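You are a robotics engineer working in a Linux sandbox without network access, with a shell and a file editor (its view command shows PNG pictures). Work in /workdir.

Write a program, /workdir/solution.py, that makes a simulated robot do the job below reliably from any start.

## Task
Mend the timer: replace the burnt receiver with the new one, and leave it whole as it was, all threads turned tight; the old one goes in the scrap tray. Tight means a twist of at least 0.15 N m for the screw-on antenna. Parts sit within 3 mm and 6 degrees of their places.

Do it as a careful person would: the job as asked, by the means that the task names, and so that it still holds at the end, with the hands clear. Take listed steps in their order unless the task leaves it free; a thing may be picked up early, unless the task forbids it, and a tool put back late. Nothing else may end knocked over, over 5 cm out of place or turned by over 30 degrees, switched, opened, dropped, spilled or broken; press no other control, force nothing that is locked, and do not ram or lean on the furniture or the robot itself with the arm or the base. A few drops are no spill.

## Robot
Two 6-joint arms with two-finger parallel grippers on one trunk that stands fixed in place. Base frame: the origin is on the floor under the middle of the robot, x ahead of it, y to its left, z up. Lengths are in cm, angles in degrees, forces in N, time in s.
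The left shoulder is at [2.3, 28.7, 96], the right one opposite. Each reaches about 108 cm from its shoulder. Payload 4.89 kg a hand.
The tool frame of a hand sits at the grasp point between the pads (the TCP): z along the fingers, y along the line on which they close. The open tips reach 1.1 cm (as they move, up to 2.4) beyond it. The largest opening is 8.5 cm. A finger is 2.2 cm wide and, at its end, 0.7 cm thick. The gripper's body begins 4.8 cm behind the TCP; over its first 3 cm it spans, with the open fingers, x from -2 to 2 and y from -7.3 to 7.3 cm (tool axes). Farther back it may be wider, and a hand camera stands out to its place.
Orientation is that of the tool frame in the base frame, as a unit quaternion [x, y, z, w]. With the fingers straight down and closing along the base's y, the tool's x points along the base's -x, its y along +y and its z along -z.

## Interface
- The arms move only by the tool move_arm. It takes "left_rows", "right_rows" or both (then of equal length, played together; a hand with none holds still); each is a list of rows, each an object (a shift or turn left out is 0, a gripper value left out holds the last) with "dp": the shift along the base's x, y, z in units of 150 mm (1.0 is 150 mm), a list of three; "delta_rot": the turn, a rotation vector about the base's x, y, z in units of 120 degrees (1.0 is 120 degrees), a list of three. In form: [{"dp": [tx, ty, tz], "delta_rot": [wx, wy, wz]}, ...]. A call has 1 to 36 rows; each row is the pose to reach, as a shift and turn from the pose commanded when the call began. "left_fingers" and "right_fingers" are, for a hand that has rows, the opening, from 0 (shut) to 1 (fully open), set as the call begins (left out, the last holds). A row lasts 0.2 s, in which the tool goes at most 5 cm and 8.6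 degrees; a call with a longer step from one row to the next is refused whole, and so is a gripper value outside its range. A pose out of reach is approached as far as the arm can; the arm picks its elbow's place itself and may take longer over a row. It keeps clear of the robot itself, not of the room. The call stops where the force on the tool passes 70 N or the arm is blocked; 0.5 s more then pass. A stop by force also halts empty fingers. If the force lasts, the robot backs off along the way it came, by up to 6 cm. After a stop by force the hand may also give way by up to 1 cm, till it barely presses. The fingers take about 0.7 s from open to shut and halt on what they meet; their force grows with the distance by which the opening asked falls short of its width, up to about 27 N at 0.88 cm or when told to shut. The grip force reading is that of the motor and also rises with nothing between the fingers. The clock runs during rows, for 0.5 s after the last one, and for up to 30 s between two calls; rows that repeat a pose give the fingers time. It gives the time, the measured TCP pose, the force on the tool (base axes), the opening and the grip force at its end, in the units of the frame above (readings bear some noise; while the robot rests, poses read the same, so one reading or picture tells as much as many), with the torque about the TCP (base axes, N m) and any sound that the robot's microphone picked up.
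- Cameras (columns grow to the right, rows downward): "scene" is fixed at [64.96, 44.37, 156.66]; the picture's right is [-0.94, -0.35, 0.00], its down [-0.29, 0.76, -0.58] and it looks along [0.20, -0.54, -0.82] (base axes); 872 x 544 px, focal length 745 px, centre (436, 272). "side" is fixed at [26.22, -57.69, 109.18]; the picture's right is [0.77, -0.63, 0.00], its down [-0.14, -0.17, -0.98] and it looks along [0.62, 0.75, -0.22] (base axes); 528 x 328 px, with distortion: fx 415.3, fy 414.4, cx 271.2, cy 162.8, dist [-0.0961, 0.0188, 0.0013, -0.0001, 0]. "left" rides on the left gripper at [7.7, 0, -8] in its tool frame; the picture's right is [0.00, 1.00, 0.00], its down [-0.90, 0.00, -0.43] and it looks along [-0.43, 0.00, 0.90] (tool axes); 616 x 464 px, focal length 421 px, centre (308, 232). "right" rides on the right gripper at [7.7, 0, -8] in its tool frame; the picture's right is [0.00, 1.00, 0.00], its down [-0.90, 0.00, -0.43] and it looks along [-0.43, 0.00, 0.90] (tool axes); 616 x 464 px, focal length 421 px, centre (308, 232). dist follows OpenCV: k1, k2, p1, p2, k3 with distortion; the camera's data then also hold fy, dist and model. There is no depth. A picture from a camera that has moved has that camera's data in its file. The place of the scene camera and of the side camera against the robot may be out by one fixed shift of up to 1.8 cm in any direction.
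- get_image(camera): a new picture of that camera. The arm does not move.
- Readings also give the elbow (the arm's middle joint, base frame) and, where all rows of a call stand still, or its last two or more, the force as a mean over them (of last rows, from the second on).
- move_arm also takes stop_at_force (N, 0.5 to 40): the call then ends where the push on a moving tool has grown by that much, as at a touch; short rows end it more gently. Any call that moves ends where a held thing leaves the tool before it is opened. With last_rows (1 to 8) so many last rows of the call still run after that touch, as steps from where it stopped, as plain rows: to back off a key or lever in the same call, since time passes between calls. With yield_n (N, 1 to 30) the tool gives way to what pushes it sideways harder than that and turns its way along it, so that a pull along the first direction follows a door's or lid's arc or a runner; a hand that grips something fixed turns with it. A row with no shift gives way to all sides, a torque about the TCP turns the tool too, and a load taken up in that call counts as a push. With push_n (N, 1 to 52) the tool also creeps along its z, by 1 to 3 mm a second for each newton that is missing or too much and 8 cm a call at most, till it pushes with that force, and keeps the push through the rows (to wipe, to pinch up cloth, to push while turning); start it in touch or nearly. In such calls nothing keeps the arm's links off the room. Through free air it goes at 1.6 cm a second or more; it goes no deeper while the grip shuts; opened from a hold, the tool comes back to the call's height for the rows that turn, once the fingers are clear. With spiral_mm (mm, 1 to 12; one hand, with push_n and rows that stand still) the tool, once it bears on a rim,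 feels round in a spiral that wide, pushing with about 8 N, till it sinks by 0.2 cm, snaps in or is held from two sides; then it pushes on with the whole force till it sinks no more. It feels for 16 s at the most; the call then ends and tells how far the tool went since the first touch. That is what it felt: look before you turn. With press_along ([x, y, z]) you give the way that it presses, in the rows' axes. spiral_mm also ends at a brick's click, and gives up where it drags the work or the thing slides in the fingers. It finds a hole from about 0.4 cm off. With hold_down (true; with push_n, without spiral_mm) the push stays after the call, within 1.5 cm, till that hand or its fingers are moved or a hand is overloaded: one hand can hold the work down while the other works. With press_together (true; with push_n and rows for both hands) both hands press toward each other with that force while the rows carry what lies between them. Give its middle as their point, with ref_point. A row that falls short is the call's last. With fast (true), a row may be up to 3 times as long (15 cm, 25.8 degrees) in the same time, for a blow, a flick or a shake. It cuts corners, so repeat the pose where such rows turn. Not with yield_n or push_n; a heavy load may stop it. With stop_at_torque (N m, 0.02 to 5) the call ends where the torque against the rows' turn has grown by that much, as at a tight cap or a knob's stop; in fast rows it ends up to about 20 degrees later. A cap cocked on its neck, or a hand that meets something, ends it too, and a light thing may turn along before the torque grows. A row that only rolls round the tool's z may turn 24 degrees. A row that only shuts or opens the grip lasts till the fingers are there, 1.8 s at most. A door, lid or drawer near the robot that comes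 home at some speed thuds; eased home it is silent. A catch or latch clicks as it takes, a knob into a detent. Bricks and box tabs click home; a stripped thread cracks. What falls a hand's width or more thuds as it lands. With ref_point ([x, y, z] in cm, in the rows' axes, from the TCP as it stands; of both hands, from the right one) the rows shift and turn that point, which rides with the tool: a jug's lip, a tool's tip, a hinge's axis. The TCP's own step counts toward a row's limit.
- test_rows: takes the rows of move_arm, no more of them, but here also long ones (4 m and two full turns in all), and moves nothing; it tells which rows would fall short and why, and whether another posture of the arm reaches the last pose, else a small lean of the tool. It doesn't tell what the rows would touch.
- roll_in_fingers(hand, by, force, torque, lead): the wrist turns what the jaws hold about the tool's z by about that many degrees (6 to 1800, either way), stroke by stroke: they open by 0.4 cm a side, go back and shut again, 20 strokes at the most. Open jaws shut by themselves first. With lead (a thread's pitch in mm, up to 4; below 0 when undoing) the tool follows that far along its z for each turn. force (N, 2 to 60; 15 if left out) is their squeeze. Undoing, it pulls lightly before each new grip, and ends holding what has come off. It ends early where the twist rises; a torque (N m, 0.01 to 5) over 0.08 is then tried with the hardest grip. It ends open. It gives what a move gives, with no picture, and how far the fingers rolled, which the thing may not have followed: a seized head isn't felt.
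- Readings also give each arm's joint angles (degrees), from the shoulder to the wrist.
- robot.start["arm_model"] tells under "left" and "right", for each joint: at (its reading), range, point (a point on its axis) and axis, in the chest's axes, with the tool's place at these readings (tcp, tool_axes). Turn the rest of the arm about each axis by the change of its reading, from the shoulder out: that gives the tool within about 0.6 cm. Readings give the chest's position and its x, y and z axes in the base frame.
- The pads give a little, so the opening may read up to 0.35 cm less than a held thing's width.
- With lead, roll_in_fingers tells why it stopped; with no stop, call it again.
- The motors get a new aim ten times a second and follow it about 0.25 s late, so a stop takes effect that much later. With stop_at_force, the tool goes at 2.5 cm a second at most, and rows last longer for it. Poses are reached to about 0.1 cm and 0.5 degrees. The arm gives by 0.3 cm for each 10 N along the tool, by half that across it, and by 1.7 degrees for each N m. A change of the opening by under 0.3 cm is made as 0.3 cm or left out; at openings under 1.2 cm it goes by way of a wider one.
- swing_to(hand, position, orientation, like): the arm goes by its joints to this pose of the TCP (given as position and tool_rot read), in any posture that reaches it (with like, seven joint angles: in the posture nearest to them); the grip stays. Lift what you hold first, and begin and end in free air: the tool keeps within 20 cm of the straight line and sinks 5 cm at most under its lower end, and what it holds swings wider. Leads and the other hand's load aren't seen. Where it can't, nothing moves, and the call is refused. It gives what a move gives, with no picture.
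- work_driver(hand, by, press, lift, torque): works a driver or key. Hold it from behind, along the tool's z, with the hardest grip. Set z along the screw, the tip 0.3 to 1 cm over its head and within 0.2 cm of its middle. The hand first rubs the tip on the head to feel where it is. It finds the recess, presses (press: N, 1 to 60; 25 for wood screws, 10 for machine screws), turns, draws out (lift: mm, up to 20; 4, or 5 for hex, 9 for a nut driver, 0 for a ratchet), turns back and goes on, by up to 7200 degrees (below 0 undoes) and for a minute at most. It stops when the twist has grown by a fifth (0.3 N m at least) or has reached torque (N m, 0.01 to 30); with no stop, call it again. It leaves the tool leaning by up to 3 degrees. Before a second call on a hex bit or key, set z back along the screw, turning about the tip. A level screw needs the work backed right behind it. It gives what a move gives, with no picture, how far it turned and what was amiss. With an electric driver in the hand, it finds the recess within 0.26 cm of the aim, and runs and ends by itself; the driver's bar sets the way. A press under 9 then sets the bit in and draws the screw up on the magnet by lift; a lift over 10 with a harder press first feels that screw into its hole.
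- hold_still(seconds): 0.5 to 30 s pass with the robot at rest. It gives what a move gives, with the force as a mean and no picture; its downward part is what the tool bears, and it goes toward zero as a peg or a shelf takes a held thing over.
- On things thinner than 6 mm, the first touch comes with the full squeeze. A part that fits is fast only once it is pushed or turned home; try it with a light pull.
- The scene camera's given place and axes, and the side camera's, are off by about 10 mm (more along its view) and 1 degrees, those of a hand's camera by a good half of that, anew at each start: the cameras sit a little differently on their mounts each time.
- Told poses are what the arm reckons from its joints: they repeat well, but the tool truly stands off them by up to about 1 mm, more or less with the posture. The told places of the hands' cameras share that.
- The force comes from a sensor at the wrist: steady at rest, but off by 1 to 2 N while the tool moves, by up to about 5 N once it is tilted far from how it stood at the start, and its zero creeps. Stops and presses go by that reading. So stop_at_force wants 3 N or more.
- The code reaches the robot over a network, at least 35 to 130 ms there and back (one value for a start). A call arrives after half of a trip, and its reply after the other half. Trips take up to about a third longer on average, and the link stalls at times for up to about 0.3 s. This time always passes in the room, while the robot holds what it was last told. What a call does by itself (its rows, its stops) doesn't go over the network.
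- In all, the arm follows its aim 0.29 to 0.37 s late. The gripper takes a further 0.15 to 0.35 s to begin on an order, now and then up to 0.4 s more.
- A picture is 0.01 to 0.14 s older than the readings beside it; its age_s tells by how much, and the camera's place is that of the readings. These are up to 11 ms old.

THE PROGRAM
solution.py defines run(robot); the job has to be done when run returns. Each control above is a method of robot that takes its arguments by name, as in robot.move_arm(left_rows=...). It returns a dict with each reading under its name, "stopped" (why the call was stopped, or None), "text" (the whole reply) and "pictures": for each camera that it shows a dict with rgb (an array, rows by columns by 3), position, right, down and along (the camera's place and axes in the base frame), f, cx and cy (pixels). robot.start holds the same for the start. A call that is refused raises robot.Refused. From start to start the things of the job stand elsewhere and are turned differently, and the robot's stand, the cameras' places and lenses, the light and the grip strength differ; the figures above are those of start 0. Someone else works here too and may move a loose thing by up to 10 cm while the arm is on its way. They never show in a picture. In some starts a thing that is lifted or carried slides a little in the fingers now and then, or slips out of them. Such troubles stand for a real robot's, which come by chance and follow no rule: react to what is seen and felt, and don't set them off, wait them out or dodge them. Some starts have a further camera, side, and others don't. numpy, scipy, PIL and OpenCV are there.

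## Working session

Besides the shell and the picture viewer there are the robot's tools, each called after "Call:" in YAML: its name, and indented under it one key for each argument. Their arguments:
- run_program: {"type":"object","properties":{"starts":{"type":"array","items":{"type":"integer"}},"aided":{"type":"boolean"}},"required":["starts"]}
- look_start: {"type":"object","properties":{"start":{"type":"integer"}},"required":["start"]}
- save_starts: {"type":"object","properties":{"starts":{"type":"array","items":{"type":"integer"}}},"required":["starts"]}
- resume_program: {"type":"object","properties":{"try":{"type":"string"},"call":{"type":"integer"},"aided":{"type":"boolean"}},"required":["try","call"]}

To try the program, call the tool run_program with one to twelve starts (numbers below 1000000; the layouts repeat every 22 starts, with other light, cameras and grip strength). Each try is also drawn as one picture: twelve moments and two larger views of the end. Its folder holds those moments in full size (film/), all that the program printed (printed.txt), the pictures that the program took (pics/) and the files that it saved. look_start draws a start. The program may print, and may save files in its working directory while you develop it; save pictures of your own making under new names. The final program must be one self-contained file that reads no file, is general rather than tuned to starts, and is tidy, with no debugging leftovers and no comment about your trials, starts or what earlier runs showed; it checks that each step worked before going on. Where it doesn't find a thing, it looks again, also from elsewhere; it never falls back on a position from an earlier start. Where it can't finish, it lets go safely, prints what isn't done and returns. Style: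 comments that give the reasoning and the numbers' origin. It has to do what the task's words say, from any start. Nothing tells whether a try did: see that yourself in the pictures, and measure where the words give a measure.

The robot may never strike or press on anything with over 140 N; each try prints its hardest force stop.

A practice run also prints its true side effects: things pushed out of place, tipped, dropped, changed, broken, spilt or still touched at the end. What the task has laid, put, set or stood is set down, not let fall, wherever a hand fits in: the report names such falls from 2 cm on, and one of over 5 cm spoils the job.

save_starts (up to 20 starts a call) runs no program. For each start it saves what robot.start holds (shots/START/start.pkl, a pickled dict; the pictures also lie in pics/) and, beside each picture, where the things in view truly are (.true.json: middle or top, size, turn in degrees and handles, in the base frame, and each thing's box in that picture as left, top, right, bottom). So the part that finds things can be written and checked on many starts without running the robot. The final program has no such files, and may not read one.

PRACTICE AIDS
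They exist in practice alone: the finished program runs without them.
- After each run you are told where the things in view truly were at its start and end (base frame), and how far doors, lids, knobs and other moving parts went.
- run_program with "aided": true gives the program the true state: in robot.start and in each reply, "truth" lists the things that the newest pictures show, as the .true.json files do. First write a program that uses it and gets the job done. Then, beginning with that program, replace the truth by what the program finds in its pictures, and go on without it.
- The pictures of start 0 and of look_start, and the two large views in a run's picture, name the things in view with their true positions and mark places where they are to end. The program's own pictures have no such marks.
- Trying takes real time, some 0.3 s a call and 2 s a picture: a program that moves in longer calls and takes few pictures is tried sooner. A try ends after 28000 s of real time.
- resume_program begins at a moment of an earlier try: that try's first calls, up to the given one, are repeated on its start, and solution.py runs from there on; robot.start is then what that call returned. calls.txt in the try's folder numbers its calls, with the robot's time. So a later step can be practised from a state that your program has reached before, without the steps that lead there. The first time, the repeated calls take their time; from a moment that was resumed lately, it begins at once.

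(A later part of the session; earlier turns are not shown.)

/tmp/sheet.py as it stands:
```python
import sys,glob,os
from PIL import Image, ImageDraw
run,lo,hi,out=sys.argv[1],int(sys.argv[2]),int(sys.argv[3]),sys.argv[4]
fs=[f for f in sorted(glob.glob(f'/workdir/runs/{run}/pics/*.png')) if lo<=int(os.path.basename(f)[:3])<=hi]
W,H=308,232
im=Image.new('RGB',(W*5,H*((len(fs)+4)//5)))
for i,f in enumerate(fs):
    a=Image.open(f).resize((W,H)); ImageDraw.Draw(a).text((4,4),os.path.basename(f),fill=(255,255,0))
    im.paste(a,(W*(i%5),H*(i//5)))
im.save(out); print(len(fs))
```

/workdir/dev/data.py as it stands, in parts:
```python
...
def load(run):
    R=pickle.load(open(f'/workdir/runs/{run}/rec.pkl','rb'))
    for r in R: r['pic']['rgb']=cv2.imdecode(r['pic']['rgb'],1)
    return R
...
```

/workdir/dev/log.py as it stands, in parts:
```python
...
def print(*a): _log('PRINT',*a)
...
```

Call:
run_program:
  starts: [308,309,310,311,312,313,314,315,316,317,318]

```text
start 308: the program ran to its end; ended at 449 s after 228 calls; force stops 0; side effects: none; picture: runs/051_start308/film.png
truly, at the start (base frame, cm): timer cover middle [82.5, 0.0, 78.0], turned -90.0 degrees; receiver middle [74.1, 18.4, 76.7], turned -75.0 degrees; screw-on antenna middle [82.5, 0.0, 82.6], turned -90.0 degrees; scrap tray top [82.0, -19.0, 74.4], turned -90.0 degrees; card holder middle [74.1, 18.4, 74.7], turned -75.0 degrees; knurled nut middle [72.0, 42.7, 74.6], turned -90.0 degrees; knurled nut middle [72.0, 48.3, 74.6], turned -90.0 degrees
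truly, at the end (base frame, cm): timer cover middle [82.5, 0.0, 78.0], turned -90.0 degrees; receiver middle [82.4, -2.6, 78.2], turned -90.0 degrees; screw-on antenna middle [82.5, 0.0, 82.6], turned -16.0 degrees; burnt receiver middle [82.5, -17.9, 74.8], turned -115.0 degrees; scrap tray top [82.0, -19.0, 74.4], turned -90.0 degrees
The timer is mended.

start 309: the program ran to its end; ended at 413 s after 226 calls; force stops 0; side effects: none; picture: runs/051_start309/film.png
truly, at the start (base frame, cm): timer cover middle [77.5, 0.0, 78.0], turned -90.0 degrees; receiver middle [74.6, 16.3, 76.7], turned -80.0 degrees; screw-on antenna middle [77.5, 0.0, 82.6], turned -90.0 degrees; scrap tray top [83.1, -14.0, 74.4], turned 170.0 degrees; scrap tray middle [83.1, -14.0, 75.2], turned 170.0 degrees; card holder middle [74.6, 16.3, 74.7], turned -80.0 degrees
truly, at the end (base frame, cm): timer cover middle [77.5, -0.1, 78.0], turned -90.0 degrees; receiver middle [77.5, 5.8, 78.1], turned -90.0 degrees; receiver middle [77.5, -2.6, 78.1], turned -90.0 degrees; screw-on antenna middle [77.5, 0.0, 82.6], turned -54.0 degrees; burnt receiver middle [83.6, -14.4, 74.8], turned -118.0 degrees; scrap tray top [83.1, -14.0, 74.4], turned 170.0 degrees; knurled nut middle [67.0, 42.7, 74.6], turned -90.0 degrees; knurled nut middle [67.0, 48.3, 74.6], turned -90.0 degrees
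The timer is mended.

start 310: the program ran to its end; ended at 421 s after 226 calls; force stops 0; side effects: none; picture: runs/051_start310/film.png
truly, at the start (base frame, cm): timer cover middle [87.5, -5.0, 78.0], turned -90.0 degrees; receiver middle [79.9, 8.9, 76.7], turned -95.0 degrees; screw-on antenna middle [87.5, -5.0, 82.6], turned -90.0 degrees; scrap tray top [87.0, -24.0, 74.4], turned -90.0 degrees; scrap tray middle [87.0, -24.0, 75.2], turned -90.0 degrees
truly, at the end (base frame, cm): timer cover middle [87.5, -5.0, 78.0], turned -90.0 degrees; receiver middle [87.5, 0.8, 78.1], turned -90.0 degrees; receiver middle [87.5, -2.4, 78.1], turned -90.0 degrees; receiver middle [87.5, -7.6, 78.1], turned -90.0 degrees; receiver middle [87.5, -10.8, 78.1], turned -90.0 degrees; screw-on antenna middle [87.5, -5.0, 82.6], turned -49.0 degrees; burnt receiver middle [86.9, -23.4, 74.8], turned -89.0 degrees; scrap tray top [87.0, -24.0, 74.4], turned -90.0 degrees
The timer is mended.

start 311: the program ran to its end; ended at 441 s after 227 calls; force stops 0; side effects: none; picture: runs/051_start311/film.png
truly, at the start (base frame, cm): timer cover middle [82.5, 10.0, 78.0], turned -90.0 degrees; receiver middle [82.4, 26.2, 76.7], turned -94.0 degrees; screw-on antenna middle [82.5, 10.0, 82.6], turned -90.0 degrees; scrap tray top [78.3, -4.8, 74.4], turned 158.0 degrees; knurled nut middle [72.0, 52.7, 74.6], turned -90.0 degrees; card holder middle [82.4, 26.2, 74.7], turned -94.0 degrees; scrap tray middle [78.3, -4.8, 75.2], turned 158.0 degrees; knurled nut middle [72.0, 58.3, 74.6], turned -90.0 degrees
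truly, at the end (base frame, cm): timer cover middle [82.5, 10.0, 78.0], turned -90.0 degrees; receiver middle [82.5, 7.4, 78.1], turned -90.0 degrees; screw-on antenna middle [82.5, 10.0, 82.6], turned -25.0 degrees; burnt receiver middle [77.3, -5.4, 74.8], turned -80.0 degrees; scrap tray top [78.3, -4.8, 74.4], turned 158.0 degrees
The timer is mended.

start 312: the program ran to its end; ended at 438 s after 226 calls; force stops 0; side effects: none; picture: runs/051_start312/film.png
truly, at the start (base frame, cm): timer cover middle [87.5, 5.0, 78.0], turned -90.0 degrees; receiver middle [76.0, 24.9, 76.7], turned -78.0 degrees; screw-on antenna middle [87.5, 5.0, 82.6], turned -90.0 degrees; scrap tray top [87.0, -14.0, 74.4], turned -90.0 degrees; card holder middle [76.0, 24.9, 74.7], turned -78.0 degrees
truly, at the end (base frame, cm): timer cover middle [87.6, 4.9, 78.0], turned -90.0 degrees; receiver middle [87.5, 2.4, 78.1], turned -90.0 degrees; screw-on antenna middle [87.5, 5.0, 82.6], turned -13.0 degrees; burnt receiver middle [87.7, -12.9, 74.8], turned -117.0 degrees; scrap tray top [87.0, -14.0, 74.4], turned -90.0 degrees
The timer is mended.

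start 313: the program ran to its end; ended at 431 s after 228 calls; force stops 0; side effects: none; picture: runs/051_start313/film.png
truly, at the start (base frame, cm): timer cover middle [77.5, 0.0, 78.0], turned -90.0 degrees; receiver middle [64.7, 12.8, 76.7], turned -60.0 degrees; screw-on antenna middle [77.5, 0.0, 82.6], turned -90.0 degrees; scrap tray top [77.0, -19.0, 74.4], turned -90.0 degrees; card holder middle [64.7, 12.8, 74.7], turned -60.0 degrees; knurled nut middle [67.0, 42.7, 74.6], turned -90.0 degrees; scrap tray middle [77.0, -19.0, 75.2], turned -90.0 degrees; knurled nut middle [67.0, 48.3, 74.6], turned -90.0 degrees
truly, at the end (base frame, cm): timer cover middle [77.6, 0.0, 78.0], turned -90.0 degrees; receiver middle [77.5, -2.6, 78.1], turned -90.0 degrees; screw-on antenna middle [77.5, 0.0, 82.6], turned -15.0 degrees; burnt receiver middle [76.6, -20.1, 74.8], turned -123.0 degrees; scrap tray top [77.0, -19.0, 74.4], turned -90.0 degrees; knurled nut middle [67.0, 42.7, 74.6], turned -90.0 degrees; knurled nut middle [67.0, 48.3, 74.6], turned -90.0 degrees
The timer is mended.

start 314: the program ran to its end; ended at 434 s after 226 calls; force stops 0; side effects: none; picture: runs/051_start314/film.png
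truly, at the start (base frame, cm): timer cover middle [82.5, 5.0, 78.0], turned -90.0 degrees; receiver middle [69.9, 23.9, 76.7], turned -111.0 degrees; screw-on antenna middle [82.5, 5.0, 82.6], turned -90.0 degrees; scrap tray top [82.0, -14.0, 74.4], turned -90.0 degrees; card holder middle [69.9, 23.9, 74.7], turned -111.0 degrees; scrap tray middle [82.0, -14.0, 75.2], turned -90.0 degrees; knurled nut middle [72.0, 47.7, 74.6], turned -90.0 degrees
truly, at the end (base frame, cm): timer cover middle [82.6, 5.0, 78.0], turned -90.0 degrees; receiver middle [82.5, 2.4, 78.1], turned -90.0 degrees; screw-on antenna middle [82.5, 5.0, 82.6], turned -20.0 degrees; burnt receiver middle [81.5, -14.9, 74.8], turned -119.0 degrees; scrap tray top [82.0, -14.0, 74.4], turned -90.0 degrees
The timer is mended.

start 315: the program ran to its end; ended at 430 s after 227 calls; force stops 0; side effects: none; picture: runs/051_start315/film.png
truly, at the start (base frame, cm): timer cover middle [82.5, 5.0, 78.0], turned -90.0 degrees; receiver middle [89.6, 24.5, 76.7], turned -53.0 degrees; screw-on antenna middle [82.5, 5.0, 82.6], turned -90.0 degrees; scrap tray top [72.8, 12.1, 74.4], turned -176.0 degrees; knurled nut middle [72.0, 47.7, 74.6], turned -90.0 degrees; scrap tray middle [72.8, 12.1, 75.2], turned -176.0 degrees; knurled nut middle [72.0, 53.3, 74.6], turned -90.0 degrees; contact board middle [80.5, 50.5, 74.8], turned -96.0 degrees
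truly, at the end (base frame, cm): timer cover middle [82.5, 5.0, 78.0], turned -90.0 degrees; receiver middle [82.5, 2.4, 78.1], turned -90.0 degrees; screw-on antenna middle [82.5, 5.0, 82.6], turned -17.0 degrees; burnt receiver middle [73.7, 12.9, 74.8], turned -77.0 degrees; scrap tray top [72.8, 12.1, 74.4], turned -176.0 degrees; knurled nut middle [72.0, 47.7, 74.6], turned -90.0 degrees; knurled nut middle [72.0, 53.3, 74.6], turned -90.0 degrees
The timer is mended.

start 316: the program ran to its end; ended at 426 s after 227 calls; force stops 0; side effects: none; picture: runs/051_start316/film.png
truly, at the start (base frame, cm): timer cover middle [87.5, 0.0, 78.0], turned -90.0 degrees; receiver middle [93.3, 15.3, 76.7], turned -115.0 degrees; screw-on antenna middle [87.5, 0.0, 82.6], turned -90.0 degrees; scrap tray top [87.0, -19.0, 74.4], turned -90.0 degrees; scrap tray middle [87.0, -19.0, 75.2], turned -90.0 degrees
truly, at the end (base frame, cm): timer cover middle [87.5, -0.1, 78.0], turned -90.0 degrees; receiver middle [87.5, -2.6, 78.1], turned -90.0 degrees; screw-on antenna middle [87.5, 0.0, 82.6], turned -50.0 degrees; burnt receiver middle [87.0, -17.8, 74.8], turned -89.0 degrees; scrap tray top [87.0, -19.0, 74.4], turned -90.0 degrees
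The timer is mended.

start 317: the program ran to its end; ended at 424 s after 225 calls; force stops 0; side effects: none; picture: runs/051_start317/film.png
truly, at the start (base frame, cm): timer cover middle [77.5, 5.0, 78.0], turned -90.0 degrees; receiver middle [66.1, 20.5, 76.7], turned -106.0 degrees; screw-on antenna middle [77.5, 5.0, 82.6], turned -90.0 degrees; scrap tray top [77.0, -14.0, 74.4], turned -90.0 degrees; card holder middle [66.1, 20.5, 74.7], turned -106.0 degrees; knurled nut middle [67.0, 47.7, 74.6], turned -90.0 degrees; knurled nut middle [67.0, 53.3, 74.6], turned -90.0 degrees; scrap tray middle [77.0, -14.0, 75.2], turned -90.0 degrees; contact board middle [75.5, 50.5, 74.8], turned -96.0 degrees; lap timer leaflet middle [95.3, 13.3, 87.3], turned -90.0 degrees; cell spacer middle [86.0, 50.5, 74.6], turned -86.0 degrees
truly, at the end (base frame, cm): timer cover middle [77.6, 4.9, 78.0], turned -90.0 degrees; receiver middle [77.5, 2.4, 78.1], turned -90.0 degrees; screw-on antenna middle [77.5, 5.0, 82.6], turned -11.0 degrees; burnt receiver middle [77.2, -13.7, 74.8], turned -115.0 degrees; scrap tray top [77.0, -14.0, 74.4], turned -90.0 degrees; knurled nut middle [67.0, 47.7, 74.6], turned -90.0 degrees; knurled nut middle [67.0, 53.3, 74.6], turned -90.0 degrees; card holder middle [66.1, 20.5, 74.7], turned -106.0 degrees
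The timer is mended.

start 318: the program ran to its end; ended at 419 s after 226 calls; force stops 0; side effects: none; picture: runs/051_start318/film.png
truly, at the start (base frame, cm): timer cover middle [82.5, 0.0, 78.0], turned -90.0 degrees; receiver middle [70.0, 20.0, 76.7], turned -110.0 degrees; screw-on antenna middle [82.5, 0.0, 82.6], turned -90.0 degrees; scrap tray top [82.2, -14.7, 74.4], turned 12.0 degrees; card holder middle [70.0, 20.0, 74.7], turned -110.0 degrees; knurled nut middle [72.0, 42.7, 74.6], turned -90.0 degrees; scrap tray middle [82.2, -14.7, 75.2], turned 12.0 degrees; knurled nut middle [72.0, 48.3, 74.6], turned -90.0 degrees
truly, at the end (base frame, cm): timer cover middle [82.6, 0.0, 78.0], turned -90.0 degrees; receiver middle [82.5, 5.8, 78.1], turned -90.0 degrees; receiver middle [82.5, 2.6, 78.1], turned -90.0 degrees; receiver middle [82.5, -2.6, 78.1], turned -90.0 degrees; receiver middle [82.5, -5.8, 78.1], turned -90.0 degrees; screw-on antenna middle [82.5, 0.0, 82.6], turned -52.0 degrees; burnt receiver middle [82.1, -15.7, 74.8], turned -82.0 degrees; scrap tray top [82.2, -14.7, 74.4], turned 12.0 degrees
The timer is mended.
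```

Call:
run_program:
  starts: [319,320,321,322,323,324,325,326,327,328,329]

```text
start 319: the program ran to its end; ended at 467 s after 242 calls; force stops 0; side effects: none; picture: runs/052_start319/film.png
truly, at the start (base frame, cm): timer cover middle [87.5, -5.0, 78.0], turned -90.0 degrees; receiver middle [78.0, 0.9, 76.7], turned -101.0 degrees; screw-on antenna middle [87.5, -5.0, 82.6], turned -90.0 degrees; scrap tray top [87.0, -24.0, 74.4], turned -90.0 degrees; knurled nut middle [77.0, 37.7, 74.6], turned -90.0 degrees; knurled nut middle [77.0, 43.3, 74.6], turned -90.0 degrees; card holder middle [78.0, 0.9, 74.7], turned -101.0 degrees; contact board middle [85.5, 40.5, 74.8], turned -96.0 degrees; scrap tray middle [87.0, -24.0, 75.2], turned -90.0 degrees
truly, at the end (base frame, cm): timer cover middle [87.5, -4.9, 78.0], turned -90.0 degrees; receiver middle [87.5, 0.8, 78.1], turned -90.0 degrees; receiver middle [87.5, -2.4, 78.1], turned -90.0 degrees; receiver middle [87.5, -7.6, 78.1], turned -89.0 degrees; receiver middle [87.5, -10.8, 78.1], turned -90.0 degrees; screw-on antenna middle [87.5, -5.0, 82.6], turned -90.0 degrees; burnt receiver middle [86.9, -25.1, 74.8], turned 75.0 degrees; scrap tray top [87.0, -24.0, 74.4], turned -90.0 degrees
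Again, since the cover slipped out.
The timer is mended.

start 320: the program ran to its end; ended at 483 s after 247 calls; force stops 0; side effects: none; picture: runs/052_start320/film.png
truly, at the start (base frame, cm): timer cover middle [77.5, 10.0, 78.0], turned -90.0 degrees; receiver middle [68.1, 22.4, 76.7], turned -80.0 degrees; screw-on antenna middle [77.5, 10.0, 82.6], turned -90.0 degrees; scrap tray top [78.8, -5.6, 74.4], turned -172.0 degrees; card holder middle [68.1, 22.4, 74.7], turned -80.0 degrees; scrap tray middle [78.8, -5.6, 75.2], turned -172.0 degrees; knurled nut middle [67.0, 52.7, 74.6], turned -90.0 degrees
truly, at the end (base frame, cm): timer cover middle [77.5, 10.0, 78.0], turned -90.0 degrees; receiver middle [77.5, 7.4, 78.1], turned -90.0 degrees; screw-on antenna middle [77.5, 10.0, 82.6], turned -22.0 degrees; burnt receiver middle [78.8, -5.8, 74.8], turned -71.0 degrees; scrap tray top [78.8, -5.6, 74.4], turned -172.0 degrees; knurled nut middle [67.0, 52.7, 74.6], turned -90.0 degrees; knurled nut middle [67.0, 58.3, 74.6], turned -90.0 degrees; card holder middle [68.1, 22.4, 74.7], turned -80.0 degrees
Again, since the cover slipped out.
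The timer is mended.

start 321: the program ran to its end; ended at 427 s after 225 calls; force stops 0; side effects: none; picture: runs/052_start321/film.png
truly, at the start (base frame, cm): timer cover middle [87.5, -5.0, 78.0], turned -90.0 degrees; receiver middle [81.7, 11.6, 76.7], turned -74.0 degrees; screw-on antenna middle [87.5, -5.0, 82.6], turned -90.0 degrees; scrap tray top [87.0, -24.0, 74.4], turned -90.0 degrees; scrap tray middle [87.0, -24.0, 75.2], turned -90.0 degrees
truly, at the end (base frame, cm): timer cover middle [87.5, -5.0, 78.0], turned -90.0 degrees; receiver middle [87.5, 0.8, 78.1], turned -90.0 degrees; receiver middle [87.5, -7.6, 78.1], turned -90.0 degrees; screw-on antenna middle [87.5, -5.0, 82.6], turned -44.0 degrees; burnt receiver middle [87.0, -22.7, 74.8], turned -88.0 degrees; scrap tray top [87.0, -24.0, 74.4], turned -90.0 degrees
The timer is mended.

start 322: the program ran to its end; ended at 396 s after 215 calls; force stops 0; side effects: none; picture: runs/052_start322/film.png
truly, at the start (base frame, cm): timer cover middle [69.0, -47.7, 78.0], turned -135.0 degrees; receiver middle [73.4, -32.3, 76.7], turned -129.0 degrees; screw-on antenna middle [69.0, -47.7, 82.6], turned -135.0 degrees; scrap tray top [59.6, -42.3, 74.4], turned 92.0 degrees; scrap tray middle [59.6, -42.3, 75.2], turned 92.0 degrees; lap timer leaflet middle [78.2, -61.7, 87.3], turned -129.0 degrees
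truly, at the end (base frame, cm): timer cover middle [68.9, -47.8, 78.0], turned -135.0 degrees; receiver middle [67.1, -49.5, 78.1], turned -135.0 degrees; screw-on antenna middle [69.0, -47.7, 82.6], turned -105.0 degrees; burnt receiver middle [60.5, -40.5, 74.8], turned -114.0 degrees; scrap tray top [59.6, -42.3, 74.4], turned 92.0 degrees; scrap tray middle [59.6, -42.3, 75.2], turned 92.0 degrees
The timer is mended.

start 323: the program ran to its end; ended at 402 s after 223 calls; force stops 0; side effects: none; picture: runs/052_start323/film.png
truly, at the start (base frame, cm): timer cover middle [87.5, 15.0, 78.0], turned -90.0 degrees; receiver middle [77.6, 27.8, 76.7], turned -96.0 degrees; screw-on antenna middle [87.5, 15.0, 82.6], turned -90.0 degrees; scrap tray top [78.7, 16.3, 74.4], turned -94.0 degrees; card holder middle [77.6, 27.8, 74.7], turned -96.0 degrees; scrap tray middle [78.7, 16.3, 75.2], turned -94.0 degrees
truly, at the end (base frame, cm): timer cover middle [87.5, 15.0, 78.0], turned -90.0 degrees; receiver middle [87.5, 12.4, 78.1], turned -90.0 degrees; screw-on antenna middle [87.5, 15.0, 82.6], turned -20.0 degrees; burnt receiver middle [78.8, 17.5, 74.8], turned -91.0 degrees; scrap tray top [78.7, 16.3, 74.4], turned -94.0 degrees
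The timer is mended.

start 324: the program ran to its end; ended at 408 s after 226 calls; force stops 0; side effects: none; picture: runs/052_start324/film.png
truly, at the start (base frame, cm): timer cover middle [77.5, 10.0, 78.0], turned -90.0 degrees; receiver middle [70.0, 21.1, 76.7], turned -89.0 degrees; screw-on antenna middle [77.5, 10.0, 82.6], turned -90.0 degrees; scrap tray top [77.0, -9.0, 74.4], turned -90.0 degrees; scrap tray middle [77.0, -9.0, 75.2], turned -90.0 degrees; card holder middle [70.0, 21.1, 74.7], turned -89.0 degrees
truly, at the end (base frame, cm): timer cover middle [77.5, 10.0, 78.0], turned -90.0 degrees; receiver middle [77.5, 7.4, 78.1], turned -90.0 degrees; screw-on antenna middle [77.5, 10.0, 82.6], turned -17.0 degrees; burnt receiver middle [75.9, -10.6, 74.8], turned -115.0 degrees; scrap tray top [77.0, -9.0, 74.4], turned -90.0 degrees
The timer is mended.

start 325: the program ran to its end; ended at 421 s after 226 calls; force stops 0; side effects: none; picture: runs/052_start325/film.png
truly, at the start (base frame, cm): timer cover middle [82.5, 5.0, 78.0], turned -90.0 degrees; receiver middle [92.5, 25.6, 76.7], turned -99.0 degrees; screw-on antenna middle [82.5, 5.0, 82.6], turned -90.0 degrees; scrap tray top [82.0, -14.0, 74.4], turned -90.0 degrees; scrap tray middle [82.0, -14.0, 75.2], turned -90.0 degrees
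truly, at the end (base frame, cm): timer cover middle [82.6, 5.0, 78.0], turned -90.0 degrees; receiver middle [82.5, 2.4, 78.1], turned -90.0 degrees; screw-on antenna middle [82.5, 5.0, 82.6], turned -13.0 degrees; burnt receiver middle [82.7, -12.9, 74.8], turned -117.0 degrees; scrap tray top [82.0, -14.0, 74.4], turned -90.0 degrees
The timer is mended.

start 326: the program ran to its end; ended at 442 s after 231 calls; force stops 0; side effects: none; picture: runs/052_start326/film.png
truly, at the start (base frame, cm): timer cover middle [87.5, 0.0, 78.0], turned -90.0 degrees; receiver middle [81.1, 20.1, 76.7], turned -56.0 degrees; screw-on antenna middle [87.5, 0.0, 82.6], turned -90.0 degrees; scrap tray top [77.7, 2.1, 74.4], turned -67.0 degrees; card holder middle [81.1, 20.1, 74.7], turned -56.0 degrees
truly, at the end (base frame, cm): timer cover middle [87.5, 0.0, 78.0], turned -90.0 degrees; receiver middle [87.5, -2.6, 78.1], turned -90.0 degrees; screw-on antenna middle [87.5, 0.0, 82.6], turned -45.0 degrees; burnt receiver middle [78.1, 1.1, 74.8], turned -69.0 degrees; scrap tray top [77.7, 2.1, 74.4], turned -67.0 degrees
The timer is mended.

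start 327: the program ran to its end; ended at 483 s after 250 calls; force stops 0; side effects: none; picture: runs/052_start327/film.png
truly, at the start (base frame, cm): timer cover middle [82.5, 10.0, 78.0], turned -90.0 degrees; receiver middle [83.9, 30.6, 76.7], turned -82.0 degrees; screw-on antenna middle [82.5, 10.0, 82.6], turned -90.0 degrees; scrap tray top [82.0, -9.0, 74.4], turned -90.0 degrees; knurled nut middle [72.0, 52.7, 74.6], turned -90.0 degrees; knurled nut middle [72.0, 58.3, 74.6], turned -90.0 degrees; card holder middle [83.9, 30.6, 74.7], turned -82.0 degrees; contact board middle [80.5, 55.5, 74.8], turned -96.0 degrees; scrap tray middle [82.0, -9.0, 75.2], turned -90.0 degrees
truly, at the end (base frame, cm): timer cover middle [82.5, 10.0, 78.0], turned -90.0 degrees; receiver middle [82.5, 7.4, 78.1], turned -90.0 degrees; screw-on antenna middle [82.5, 10.0, 82.6], turned -21.0 degrees; burnt receiver middle [81.9, -9.4, 74.8], turned 84.0 degrees; scrap tray top [82.0, -9.0, 74.4], turned -90.0 degrees
Again, since the burnt receiver slipped out.
The timer is mended.

start 328: the program ran to its end; ended at 478 s after 257 calls; force stops 0; side effects: none; picture: runs/052_start328/film.png
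truly, at the start (base frame, cm): timer cover middle [77.5, 15.0, 78.0], turned -90.0 degrees; receiver middle [82.0, 35.9, 76.7], turned -92.0 degrees; screw-on antenna middle [77.5, 15.0, 82.6], turned -90.0 degrees; scrap tray top [77.0, -4.0, 74.4], turned -90.0 degrees; knurled nut middle [67.0, 57.7, 74.6], turned -90.0 degrees; card holder middle [82.0, 35.9, 74.7], turned -92.0 degrees; knurled nut middle [67.0, 63.3, 74.6], turned -90.0 degrees; contact board middle [75.5, 60.5, 74.8], turned -96.0 degrees; scrap tray middle [77.0, -4.0, 75.2], turned -90.0 degrees; cell spacer middle [86.0, 60.5, 74.6], turned -86.0 degrees
truly, at the end (base frame, cm): timer cover middle [77.5, 15.0, 78.0], turned -90.0 degrees; receiver middle [77.5, 12.4, 78.1], turned -90.0 degrees; screw-on antenna middle [77.5, 15.0, 82.6], turned -65.0 degrees; burnt receiver middle [76.6, -4.9, 74.8], turned -121.0 degrees; scrap tray top [77.0, -4.0, 74.4], turned -90.0 degrees
Again, since the antenna is not where it was.
The timer is mended.

start 329: the program ran to its end; ended at 473 s after 238 calls; force stops 0; side effects: none; picture: runs/052_start329/film.png
truly, at the start (base frame, cm): timer cover middle [87.5, 5.0, 78.0], turned -90.0 degrees; receiver middle [77.6, 16.1, 76.7], turned -85.0 degrees; screw-on antenna middle [87.5, 5.0, 82.6], turned -90.0 degrees; scrap tray top [87.0, -14.0, 74.4], turned -90.0 degrees; card holder middle [77.6, 16.1, 74.7], turned -85.0 degrees
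truly, at the end (base frame, cm): timer cover middle [87.5, 4.9, 78.0], turned -90.0 degrees; receiver middle [87.4, 2.4, 78.1], turned -89.0 degrees; screw-on antenna middle [87.5, 5.0, 82.6], turned -21.0 degrees; burnt receiver middle [86.3, -15.2, 74.8], turned -160.0 degrees; scrap tray top [87.0, -14.0, 74.4], turned -90.0 degrees
Again, since the cover is not where it was.
The timer is mended.
```

View /workdir/runs/052_start328/film.png

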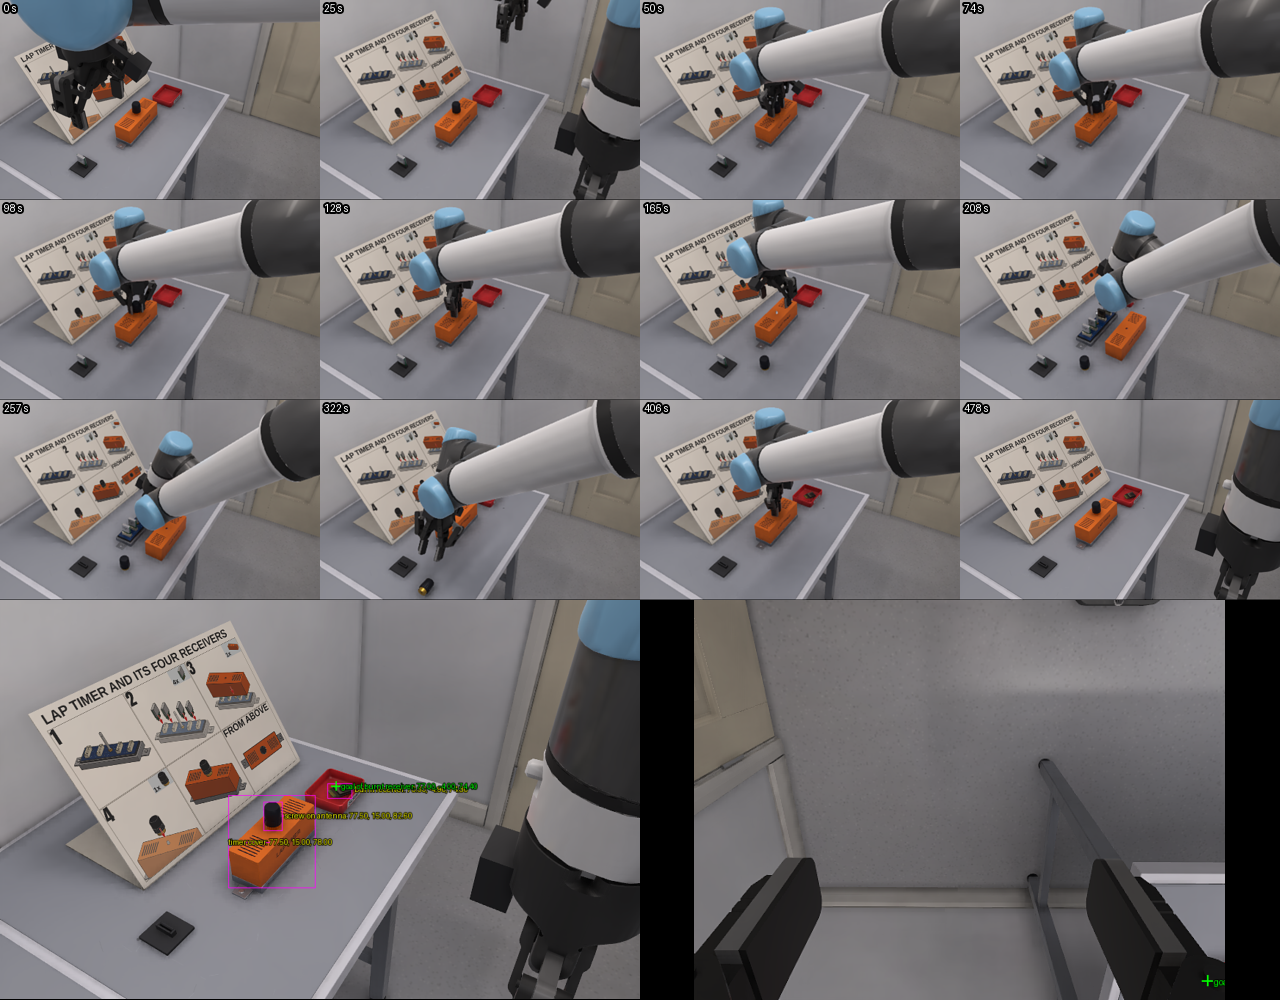

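```bash
cd /workdir/runs; for s in 319 320 327 328 329; do echo == $s; cat 052_start$s/printed.txt; ls 052_start$s/pics | tr '\n' ' ' | sed 's/.png//g; s/[0-9]*_[a-z]*.json//g' | tr -s ' '; echo; done
```

```text
== 319
Again, since the cover slipped out.
The timer is mended.
 000_left 000_right 000_scene 000_side 004_left 006_left 009_left 011_left 014_left 018_right 021_right 023_right 026_right 028_right 031_right 098_right 102_right 106_right 108_right 117_right 119_right 121_right 123_right 126_right 128_right 133_right 137_right 139_right 142_right 144_right 146_right 148_right 150_right 155_right 157_right 164_right 167_left 169_left 171_left 174_left 178_left 180_left 182_left 189_left 191_left 195_right 197_right 201_right 205_right 211_right 213_right 215_right 218_right 222_right 224_right 280_right 282_right 
== 320
Again, since the cover slipped out.
The timer is mended.
 000_left 000_right 000_scene 000_side 003_left 006_left 008_left 011_left 013_left 017_right 020_right 022_right 025_right 027_right 031_left 098_left 103_left 108_right 110_right 115_right 120_right 122_right 124_right 126_right 128_right 132_left 134_left 140_left 142_left 149_left 151_left 153_left 155_left 157_left 162_left 164_left 166_left 173_left 175_left 179_right 181_right 189_left 191_left 193_left 195_left 199_right 201_right 206_right 209_right 215_right 219_left 221_left 223_left 227_left 229_left 285_left 287_left 
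== 327
Again, since the burnt receiver slipped out.
The timer is mended.
 000_left 000_right 000_scene 000_side 003_left 006_left 008_left 011_left 013_left 017_right 020_right 022_right 025_right 027_right 031_left 098_left 103_left 106_left 109_left 113_left 118_left 122_right 124_right 126_right 128_right 132_left 134_left 142_right 145_right 147_right 149_right 151_right 153_right 157_right 159_right 161_right 166_right 168_right 174_right 178_left 180_left 182_left 184_left 189_left 191_left 193_left 200_left 202_left 204_left 206_left 211_left 214_left 220_left 222_left 225_left 227_left 231_left 233_left 288_left 290_left 
== 328
Again, since the antenna is not where it was.
The timer is mended.
 000_left 000_right 000_scene 000_side 003_left 006_left 009_left 011_left 014_left 018_right 020_right 023_right 025_right 028_right 032_left 099_left 103_left 107_left 109_left 114_left 119_left 123_right 126_right 128_right 130_right 134_left 136_left 138_left 142_left 145_left 151_left 154_left 156_left 158_left 160_left 165_left 167_left 169_left 176_left 178_left 180_left 182_left 187_left 190_left 197_left 199_left 201_left 204_left 207_left 209_left 211_left 214_left 216_left 218_left 223_left 228_left 231_left 233_left 235_left 240_left 242_left 296_left 298_left 
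== 329
Again, since the cover is not where it was.
The timer is mended.
 000_left 000_right 000_scene 000_side 003_left 006_left 008_left 011_left 013_left 017_right 020_right 022_right 025_right 027_right 031_left 098_left 102_left 106_left 108_left 113_left 118_left 123_right 125_right 127_right 129_right 133_left 135_left 140_left 142_left 148_left 151_left 153_left 155_left 157_left 161_left 164_left 166_left 173_left 175_left 177_left 181_right 183_right 185_right 187_right 191_left 193_left 198_left 201_left 207_left 210_left 212_left 214_left 218_left 220_left 275_left 277_left 
```

```bash
cd /workdir && python3 /tmp/sheet.py 052_start328 187 223 /tmp/a.png; python3 /tmp/sheet.py 052_start329 161 187 /tmp/b.png
```

```text
13
10
```

View /tmp/a.png

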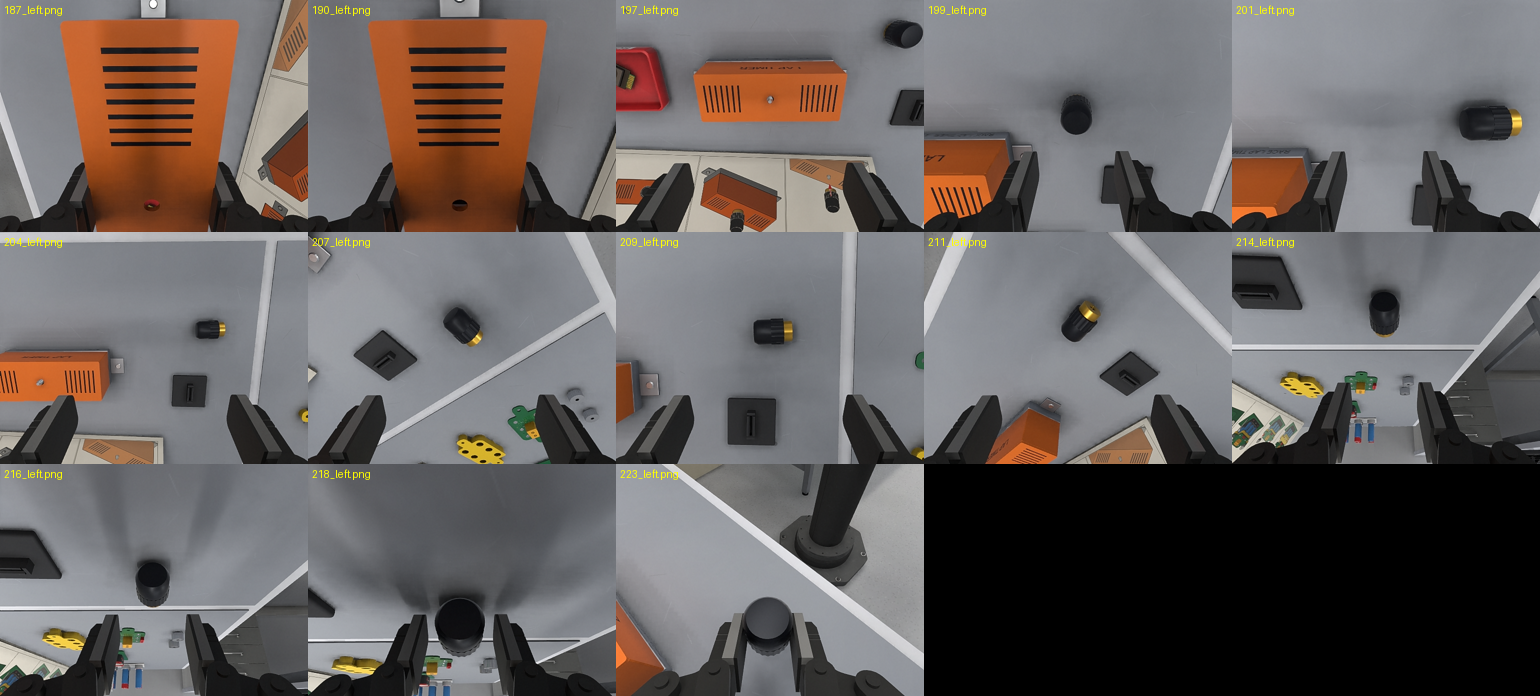

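View /tmp/b.png

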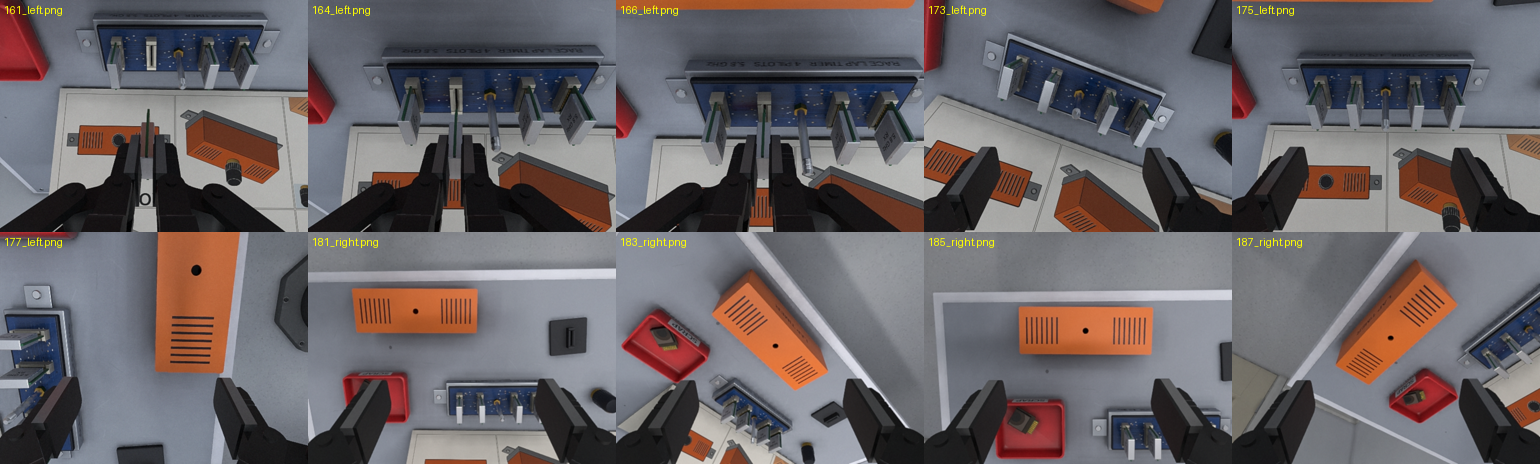

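```bash
cd /workdir && python3 - <<'EOF'
import json,numpy as np
for k in (197,199,201):
    d=json.load(open(f'runs/052_start328/pics/{k}_left.json'))
    p,r,dn,al=(np.array(d[x]) for x in ('position','right','down','along'))
    x=-0.9*dn-0.43*al; z=-0.43*dn+0.9*al
    tcp=p-7.7*x+8*z
    print(k,'fingertips z',round((tcp+2.1*z)[2],1),'antenna top 78.1')
EOF
cmp solution.py dev/solution_v9.py && echo same
```

```text
197 fingertips z 91.8 antenna top 78.1
199 fingertips z 83.2 antenna top 78.1
201 fingertips z 80.2 antenna top 78.1
same
```

Call:
run_program:
  starts: [4711,15803,62029,99173,123457,250381,371902,486115,590266,704839,811754,963020]

```text
start 4711: the program ran to its end; ended at 443 s after 227 calls; force stops 0; side effects: none; picture: runs/053_start4711/film.png
truly, at the start (base frame, cm): timer cover middle [82.5, 10.0, 78.0], turned -90.0 degrees; receiver middle [82.4, 26.2, 76.7], turned -94.0 degrees; screw-on antenna middle [82.5, 10.0, 82.6], turned -90.0 degrees; scrap tray top [78.3, -4.8, 74.4], turned 158.0 degrees; card holder middle [82.4, 26.2, 74.7], turned -94.0 degrees; knurled nut middle [72.0, 52.7, 74.6], turned -90.0 degrees; knurled nut middle [72.0, 58.3, 74.6], turned -90.0 degrees; contact board middle [80.5, 55.5, 74.8], turned -96.0 degrees
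truly, at the end (base frame, cm): timer cover middle [82.5, 10.0, 78.0], turned -90.0 degrees; receiver middle [82.5, 7.4, 78.1], turned -90.0 degrees; screw-on antenna middle [82.5, 10.0, 82.6], turned -16.0 degrees; burnt receiver middle [78.1, -4.7, 74.8], turned -115.0 degrees; scrap tray top [78.3, -4.8, 74.4], turned 159.0 degrees
The timer is mended.

start 15803: the program ran to its end; ended at 424 s after 224 calls; force stops 0; side effects: none; picture: runs/053_start15803/film.png
truly, at the start (base frame, cm): timer cover middle [82.5, 5.0, 78.0], turned -90.0 degrees; receiver middle [89.6, 24.5, 76.7], turned -53.0 degrees; screw-on antenna middle [82.5, 5.0, 82.6], turned -90.0 degrees; scrap tray top [72.8, 12.1, 74.4], turned -176.0 degrees; scrap tray middle [72.8, 12.1, 75.2], turned -176.0 degrees
truly, at the end (base frame, cm): timer cover middle [82.5, 5.0, 78.0], turned -90.0 degrees; receiver middle [82.5, 2.4, 78.1], turned -90.0 degrees; screw-on antenna middle [82.5, 5.0, 82.6], turned -11.0 degrees; burnt receiver middle [73.5, 11.3, 74.8], turned -50.0 degrees; scrap tray top [72.8, 12.1, 74.4], turned -176.0 degrees
The timer is mended.

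start 62029: the program ran to its end; ended at 444 s after 225 calls; force stops 0; side effects: none; picture: runs/053_start62029/film.png
truly, at the start (base frame, cm): timer cover middle [87.5, -5.0, 78.0], turned -90.0 degrees; receiver middle [78.0, 0.9, 76.7], turned -101.0 degrees; screw-on antenna middle [87.5, -5.0, 82.6], turned -90.0 degrees; scrap tray top [87.0, -24.0, 74.4], turned -90.0 degrees; knurled nut middle [77.0, 37.7, 74.6], turned -90.0 degrees; card holder middle [78.0, 0.9, 74.7], turned -101.0 degrees; knurled nut middle [77.0, 43.3, 74.6], turned -90.0 degrees; contact board middle [85.5, 40.5, 74.8], turned -96.0 degrees
truly, at the end (base frame, cm): timer cover middle [87.6, -4.9, 78.0], turned -90.0 degrees; receiver middle [87.5, 0.8, 78.1], turned -90.0 degrees; receiver middle [87.5, -2.4, 78.1], turned -90.0 degrees; receiver middle [87.5, -7.6, 78.1], turned -90.0 degrees; receiver middle [87.5, -10.8, 78.1], turned -90.0 degrees; screw-on antenna middle [87.5, -5.0, 82.6], turned -92.0 degrees; burnt receiver middle [87.0, -23.6, 74.8], turned -87.0 degrees; scrap tray top [87.0, -24.0, 74.4], turned -90.0 degrees
The timer is mended.

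start 99173: the program ran to its end; ended at 426 s after 225 calls; force stops 0; side effects: none; picture: runs/053_start99173/film.png
truly, at the start (base frame, cm): timer cover middle [82.5, 10.0, 78.0], turned -90.0 degrees; receiver middle [83.9, 30.6, 76.7], turned -82.0 degrees; screw-on antenna middle [82.5, 10.0, 82.6], turned -90.0 degrees; scrap tray top [82.0, -9.0, 74.4], turned -90.0 degrees; scrap tray middle [82.0, -9.0, 75.2], turned -90.0 degrees; knurled nut middle [72.0, 52.7, 74.6], turned -90.0 degrees; card holder middle [83.9, 30.6, 74.7], turned -82.0 degrees; knurled nut middle [72.0, 58.3, 74.6], turned -90.0 degrees; contact board middle [80.5, 55.5, 74.8], turned -96.0 degrees
truly, at the end (base frame, cm): timer cover middle [82.5, 10.0, 78.0], turned -90.0 degrees; receiver middle [82.5, 7.4, 78.1], turned -90.0 degrees; screw-on antenna middle [82.5, 10.0, 82.6], turned -17.0 degrees; burnt receiver middle [82.2, -8.6, 74.8], turned -118.0 degrees; scrap tray top [82.0, -9.0, 74.4], turned -90.0 degrees
The timer is mended.

start 123457: the program ran to its end; ended at 403 s after 214 calls; force stops 0; side effects: none; picture: runs/053_start123457/film.png
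truly, at the start (base frame, cm): timer cover middle [87.5, 15.0, 78.0], turned -90.0 degrees; receiver middle [77.6, 27.8, 76.7], turned -96.0 degrees; screw-on antenna middle [87.5, 15.0, 82.6], turned -90.0 degrees; scrap tray top [78.7, 16.3, 74.4], turned -94.0 degrees; card holder middle [77.6, 27.8, 74.7], turned -96.0 degrees; scrap tray middle [78.7, 16.3, 75.2], turned -94.0 degrees
truly, at the end (base frame, cm): timer cover middle [87.6, 15.0, 78.0], turned -90.0 degrees; receiver middle [87.5, 12.4, 78.1], turned -90.0 degrees; screw-on antenna middle [87.5, 15.0, 82.6], turned -23.0 degrees; burnt receiver middle [78.7, 17.2, 74.8], turned -93.0 degrees; scrap tray top [78.7, 16.3, 74.4], turned -94.0 degrees
The timer is mended.

start 250381: the program ran to its end; ended at 435 s after 229 calls; force stops 0; side effects: none; picture: runs/053_start250381/film.png
truly, at the start (base frame, cm): timer cover middle [87.5, 5.0, 78.0], turned -90.0 degrees; receiver middle [77.6, 16.1, 76.7], turned -85.0 degrees; screw-on antenna middle [87.5, 5.0, 82.6], turned -90.0 degrees; scrap tray top [87.0, -14.0, 74.4], turned -90.0 degrees; knurled nut middle [77.0, 47.7, 74.6], turned -90.0 degrees; knurled nut middle [77.0, 53.3, 74.6], turned -90.0 degrees; card holder middle [77.6, 16.1, 74.7], turned -85.0 degrees; contact board middle [85.5, 50.5, 74.8], turned -96.0 degrees
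truly, at the end (base frame, cm): timer cover middle [87.5, 4.9, 78.0], turned -90.0 degrees; receiver middle [87.5, 2.4, 78.1], turned -89.0 degrees; screw-on antenna middle [87.5, 5.0, 82.6], turned -15.0 degrees; burnt receiver middle [87.6, -12.9, 74.8], turned -116.0 degrees; scrap tray top [87.0, -14.0, 74.4], turned -90.0 degrees
The timer is mended.

start 371902: the program ran to its end; ended at 392 s after 213 calls; force stops 0; side effects: none; picture: runs/053_start371902/film.png
truly, at the start (base frame, cm): timer cover middle [69.0, -47.7, 78.0], turned -135.0 degrees; receiver middle [73.4, -32.3, 76.7], turned -129.0 degrees; screw-on antenna middle [69.0, -47.7, 82.6], turned -135.0 degrees; scrap tray top [59.6, -42.3, 74.4], turned 92.0 degrees; scrap tray middle [59.6, -42.3, 75.2], turned 92.0 degrees
truly, at the end (base frame, cm): timer cover middle [68.9, -47.8, 78.0], turned -135.0 degrees; receiver middle [67.1, -49.6, 78.1], turned -136.0 degrees; screw-on antenna middle [69.0, -47.7, 82.6], turned -108.0 degrees; burnt receiver middle [60.3, -41.0, 74.8], turned -115.0 degrees; scrap tray top [59.6, -42.3, 74.4], turned 92.0 degrees; scrap tray middle [59.6, -42.3, 75.2], turned 92.0 degrees
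The timer is mended.

start 486115: the program ran to its end; ended at 438 s after 225 calls; force stops 0; side effects: none; picture: runs/053_start486115/film.png
truly, at the start (base frame, cm): timer cover middle [82.5, 10.0, 78.0], turned -90.0 degrees; receiver middle [82.4, 26.2, 76.7], turned -94.0 degrees; screw-on antenna middle [82.5, 10.0, 82.6], turned -90.0 degrees; scrap tray top [78.3, -4.8, 74.4], turned 158.0 degrees; card holder middle [82.4, 26.2, 74.7], turned -94.0 degrees; knurled nut middle [72.0, 52.7, 74.6], turned -90.0 degrees; knurled nut middle [72.0, 58.3, 74.6], turned -90.0 degrees; contact board middle [80.5, 55.5, 74.8], turned -96.0 degrees
truly, at the end (base frame, cm): timer cover middle [82.6, 10.0, 78.0], turned -90.0 degrees; receiver middle [82.5, 7.4, 78.1], turned -89.0 degrees; screw-on antenna middle [82.5, 10.0, 82.6], turned -17.0 degrees; burnt receiver middle [77.5, -6.4, 74.8], turned -111.0 degrees; scrap tray top [78.3, -4.8, 74.4], turned 158.0 degrees
The timer is mended.

start 590266: the program ran to its end; ended at 438 s after 226 calls; force stops 0; side effects: none; picture: runs/053_start590266/film.png
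truly, at the start (base frame, cm): timer cover middle [82.5, 5.0, 78.0], turned -90.0 degrees; receiver middle [69.9, 23.9, 76.7], turned -111.0 degrees; screw-on antenna middle [82.5, 5.0, 82.6], turned -90.0 degrees; scrap tray top [82.0, -14.0, 74.4], turned -90.0 degrees; card holder middle [69.9, 23.9, 74.7], turned -111.0 degrees; knurled nut middle [72.0, 47.7, 74.6], turned -90.0 degrees; knurled nut middle [72.0, 53.3, 74.6], turned -90.0 degrees
truly, at the end (base frame, cm): timer cover middle [82.5, 5.0, 78.0], turned -90.0 degrees; receiver middle [82.5, 2.4, 78.1], turned -89.0 degrees; screw-on antenna middle [82.5, 5.0, 82.6], turned -16.0 degrees; burnt receiver middle [81.5, -15.0, 74.8], turned -119.0 degrees; scrap tray top [82.0, -14.0, 74.4], turned -90.0 degrees
The timer is mended.

start 704839: the program ran to its end; ended at 437 s after 226 calls; force stops 0; side effects: none; picture: runs/053_start704839/film.png
truly, at the start (base frame, cm): timer cover middle [82.5, 10.0, 78.0], turned -90.0 degrees; receiver middle [82.4, 26.2, 76.7], turned -94.0 degrees; screw-on antenna middle [82.5, 10.0, 82.6], turned -90.0 degrees; scrap tray top [78.3, -4.8, 74.4], turned 158.0 degrees; card holder middle [82.4, 26.2, 74.7], turned -94.0 degrees; knurled nut middle [72.0, 52.7, 74.6], turned -90.0 degrees
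truly, at the end (base frame, cm): timer cover middle [82.6, 10.0, 78.0], turned -90.0 degrees; receiver middle [82.5, 7.4, 78.1], turned -90.0 degrees; screw-on antenna middle [82.5, 10.0, 82.6], turned -17.0 degrees; burnt receiver middle [78.6, -5.0, 74.8], turned -136.0 degrees; scrap tray top [78.3, -4.8, 74.4], turned 158.0 degrees
The timer is mended.

start 811754: the program ran to its end; ended at 433 s after 226 calls; force stops 0; side effects: none; picture: runs/053_start811754/film.png
truly, at the start (base frame, cm): timer cover middle [77.5, 15.0, 78.0], turned -90.0 degrees; receiver middle [82.0, 35.9, 76.7], turned -92.0 degrees; screw-on antenna middle [77.5, 15.0, 82.6], turned -90.0 degrees; scrap tray top [77.0, -4.0, 74.4], turned -90.0 degrees; scrap tray middle [77.0, -4.0, 75.2], turned -90.0 degrees; knurled nut middle [67.0, 57.7, 74.6], turned -90.0 degrees; card holder middle [82.0, 35.9, 74.7], turned -92.0 degrees; knurled nut middle [67.0, 63.3, 74.6], turned -90.0 degrees; contact board middle [75.5, 60.5, 74.8], turned -96.0 degrees
truly, at the end (base frame, cm): timer cover middle [77.6, 15.0, 78.0], turned -90.0 degrees; receiver middle [77.5, 12.4, 78.1], turned -90.0 degrees; screw-on antenna middle [77.5, 15.0, 82.6], turned -20.0 degrees; burnt receiver middle [77.5, -3.2, 74.8], turned -113.0 degrees; scrap tray top [77.0, -4.0, 74.4], turned -90.0 degrees
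The timer is mended.

start 963020: the program ran to its end; ended at 405 s after 215 calls; force stops 0; side effects: none; picture: runs/053_start963020/film.png
truly, at the start (base frame, cm): timer cover middle [69.0, -47.7, 78.0], turned -135.0 degrees; receiver middle [73.4, -32.3, 76.7], turned -129.0 degrees; screw-on antenna middle [69.0, -47.7, 82.6], turned -135.0 degrees; scrap tray top [59.6, -42.3, 74.4], turned 92.0 degrees; lap timer leaflet middle [78.2, -61.7, 87.3], turned -129.0 degrees; scrap tray middle [59.6, -42.3, 75.2], turned 92.0 degrees
truly, at the end (base frame, cm): timer cover middle [68.9, -47.7, 78.0], turned -135.0 degrees; receiver middle [67.1, -49.5, 78.1], turned -135.0 degrees; screw-on antenna middle [69.0, -47.7, 82.6], turned -57.0 degrees; burnt receiver middle [60.2, -41.2, 74.8], turned -115.0 degrees; scrap tray top [59.6, -42.3, 74.4], turned 92.0 degrees; scrap tray middle [59.6, -42.3, 75.2], turned 92.0 degrees
The timer is mended.
```

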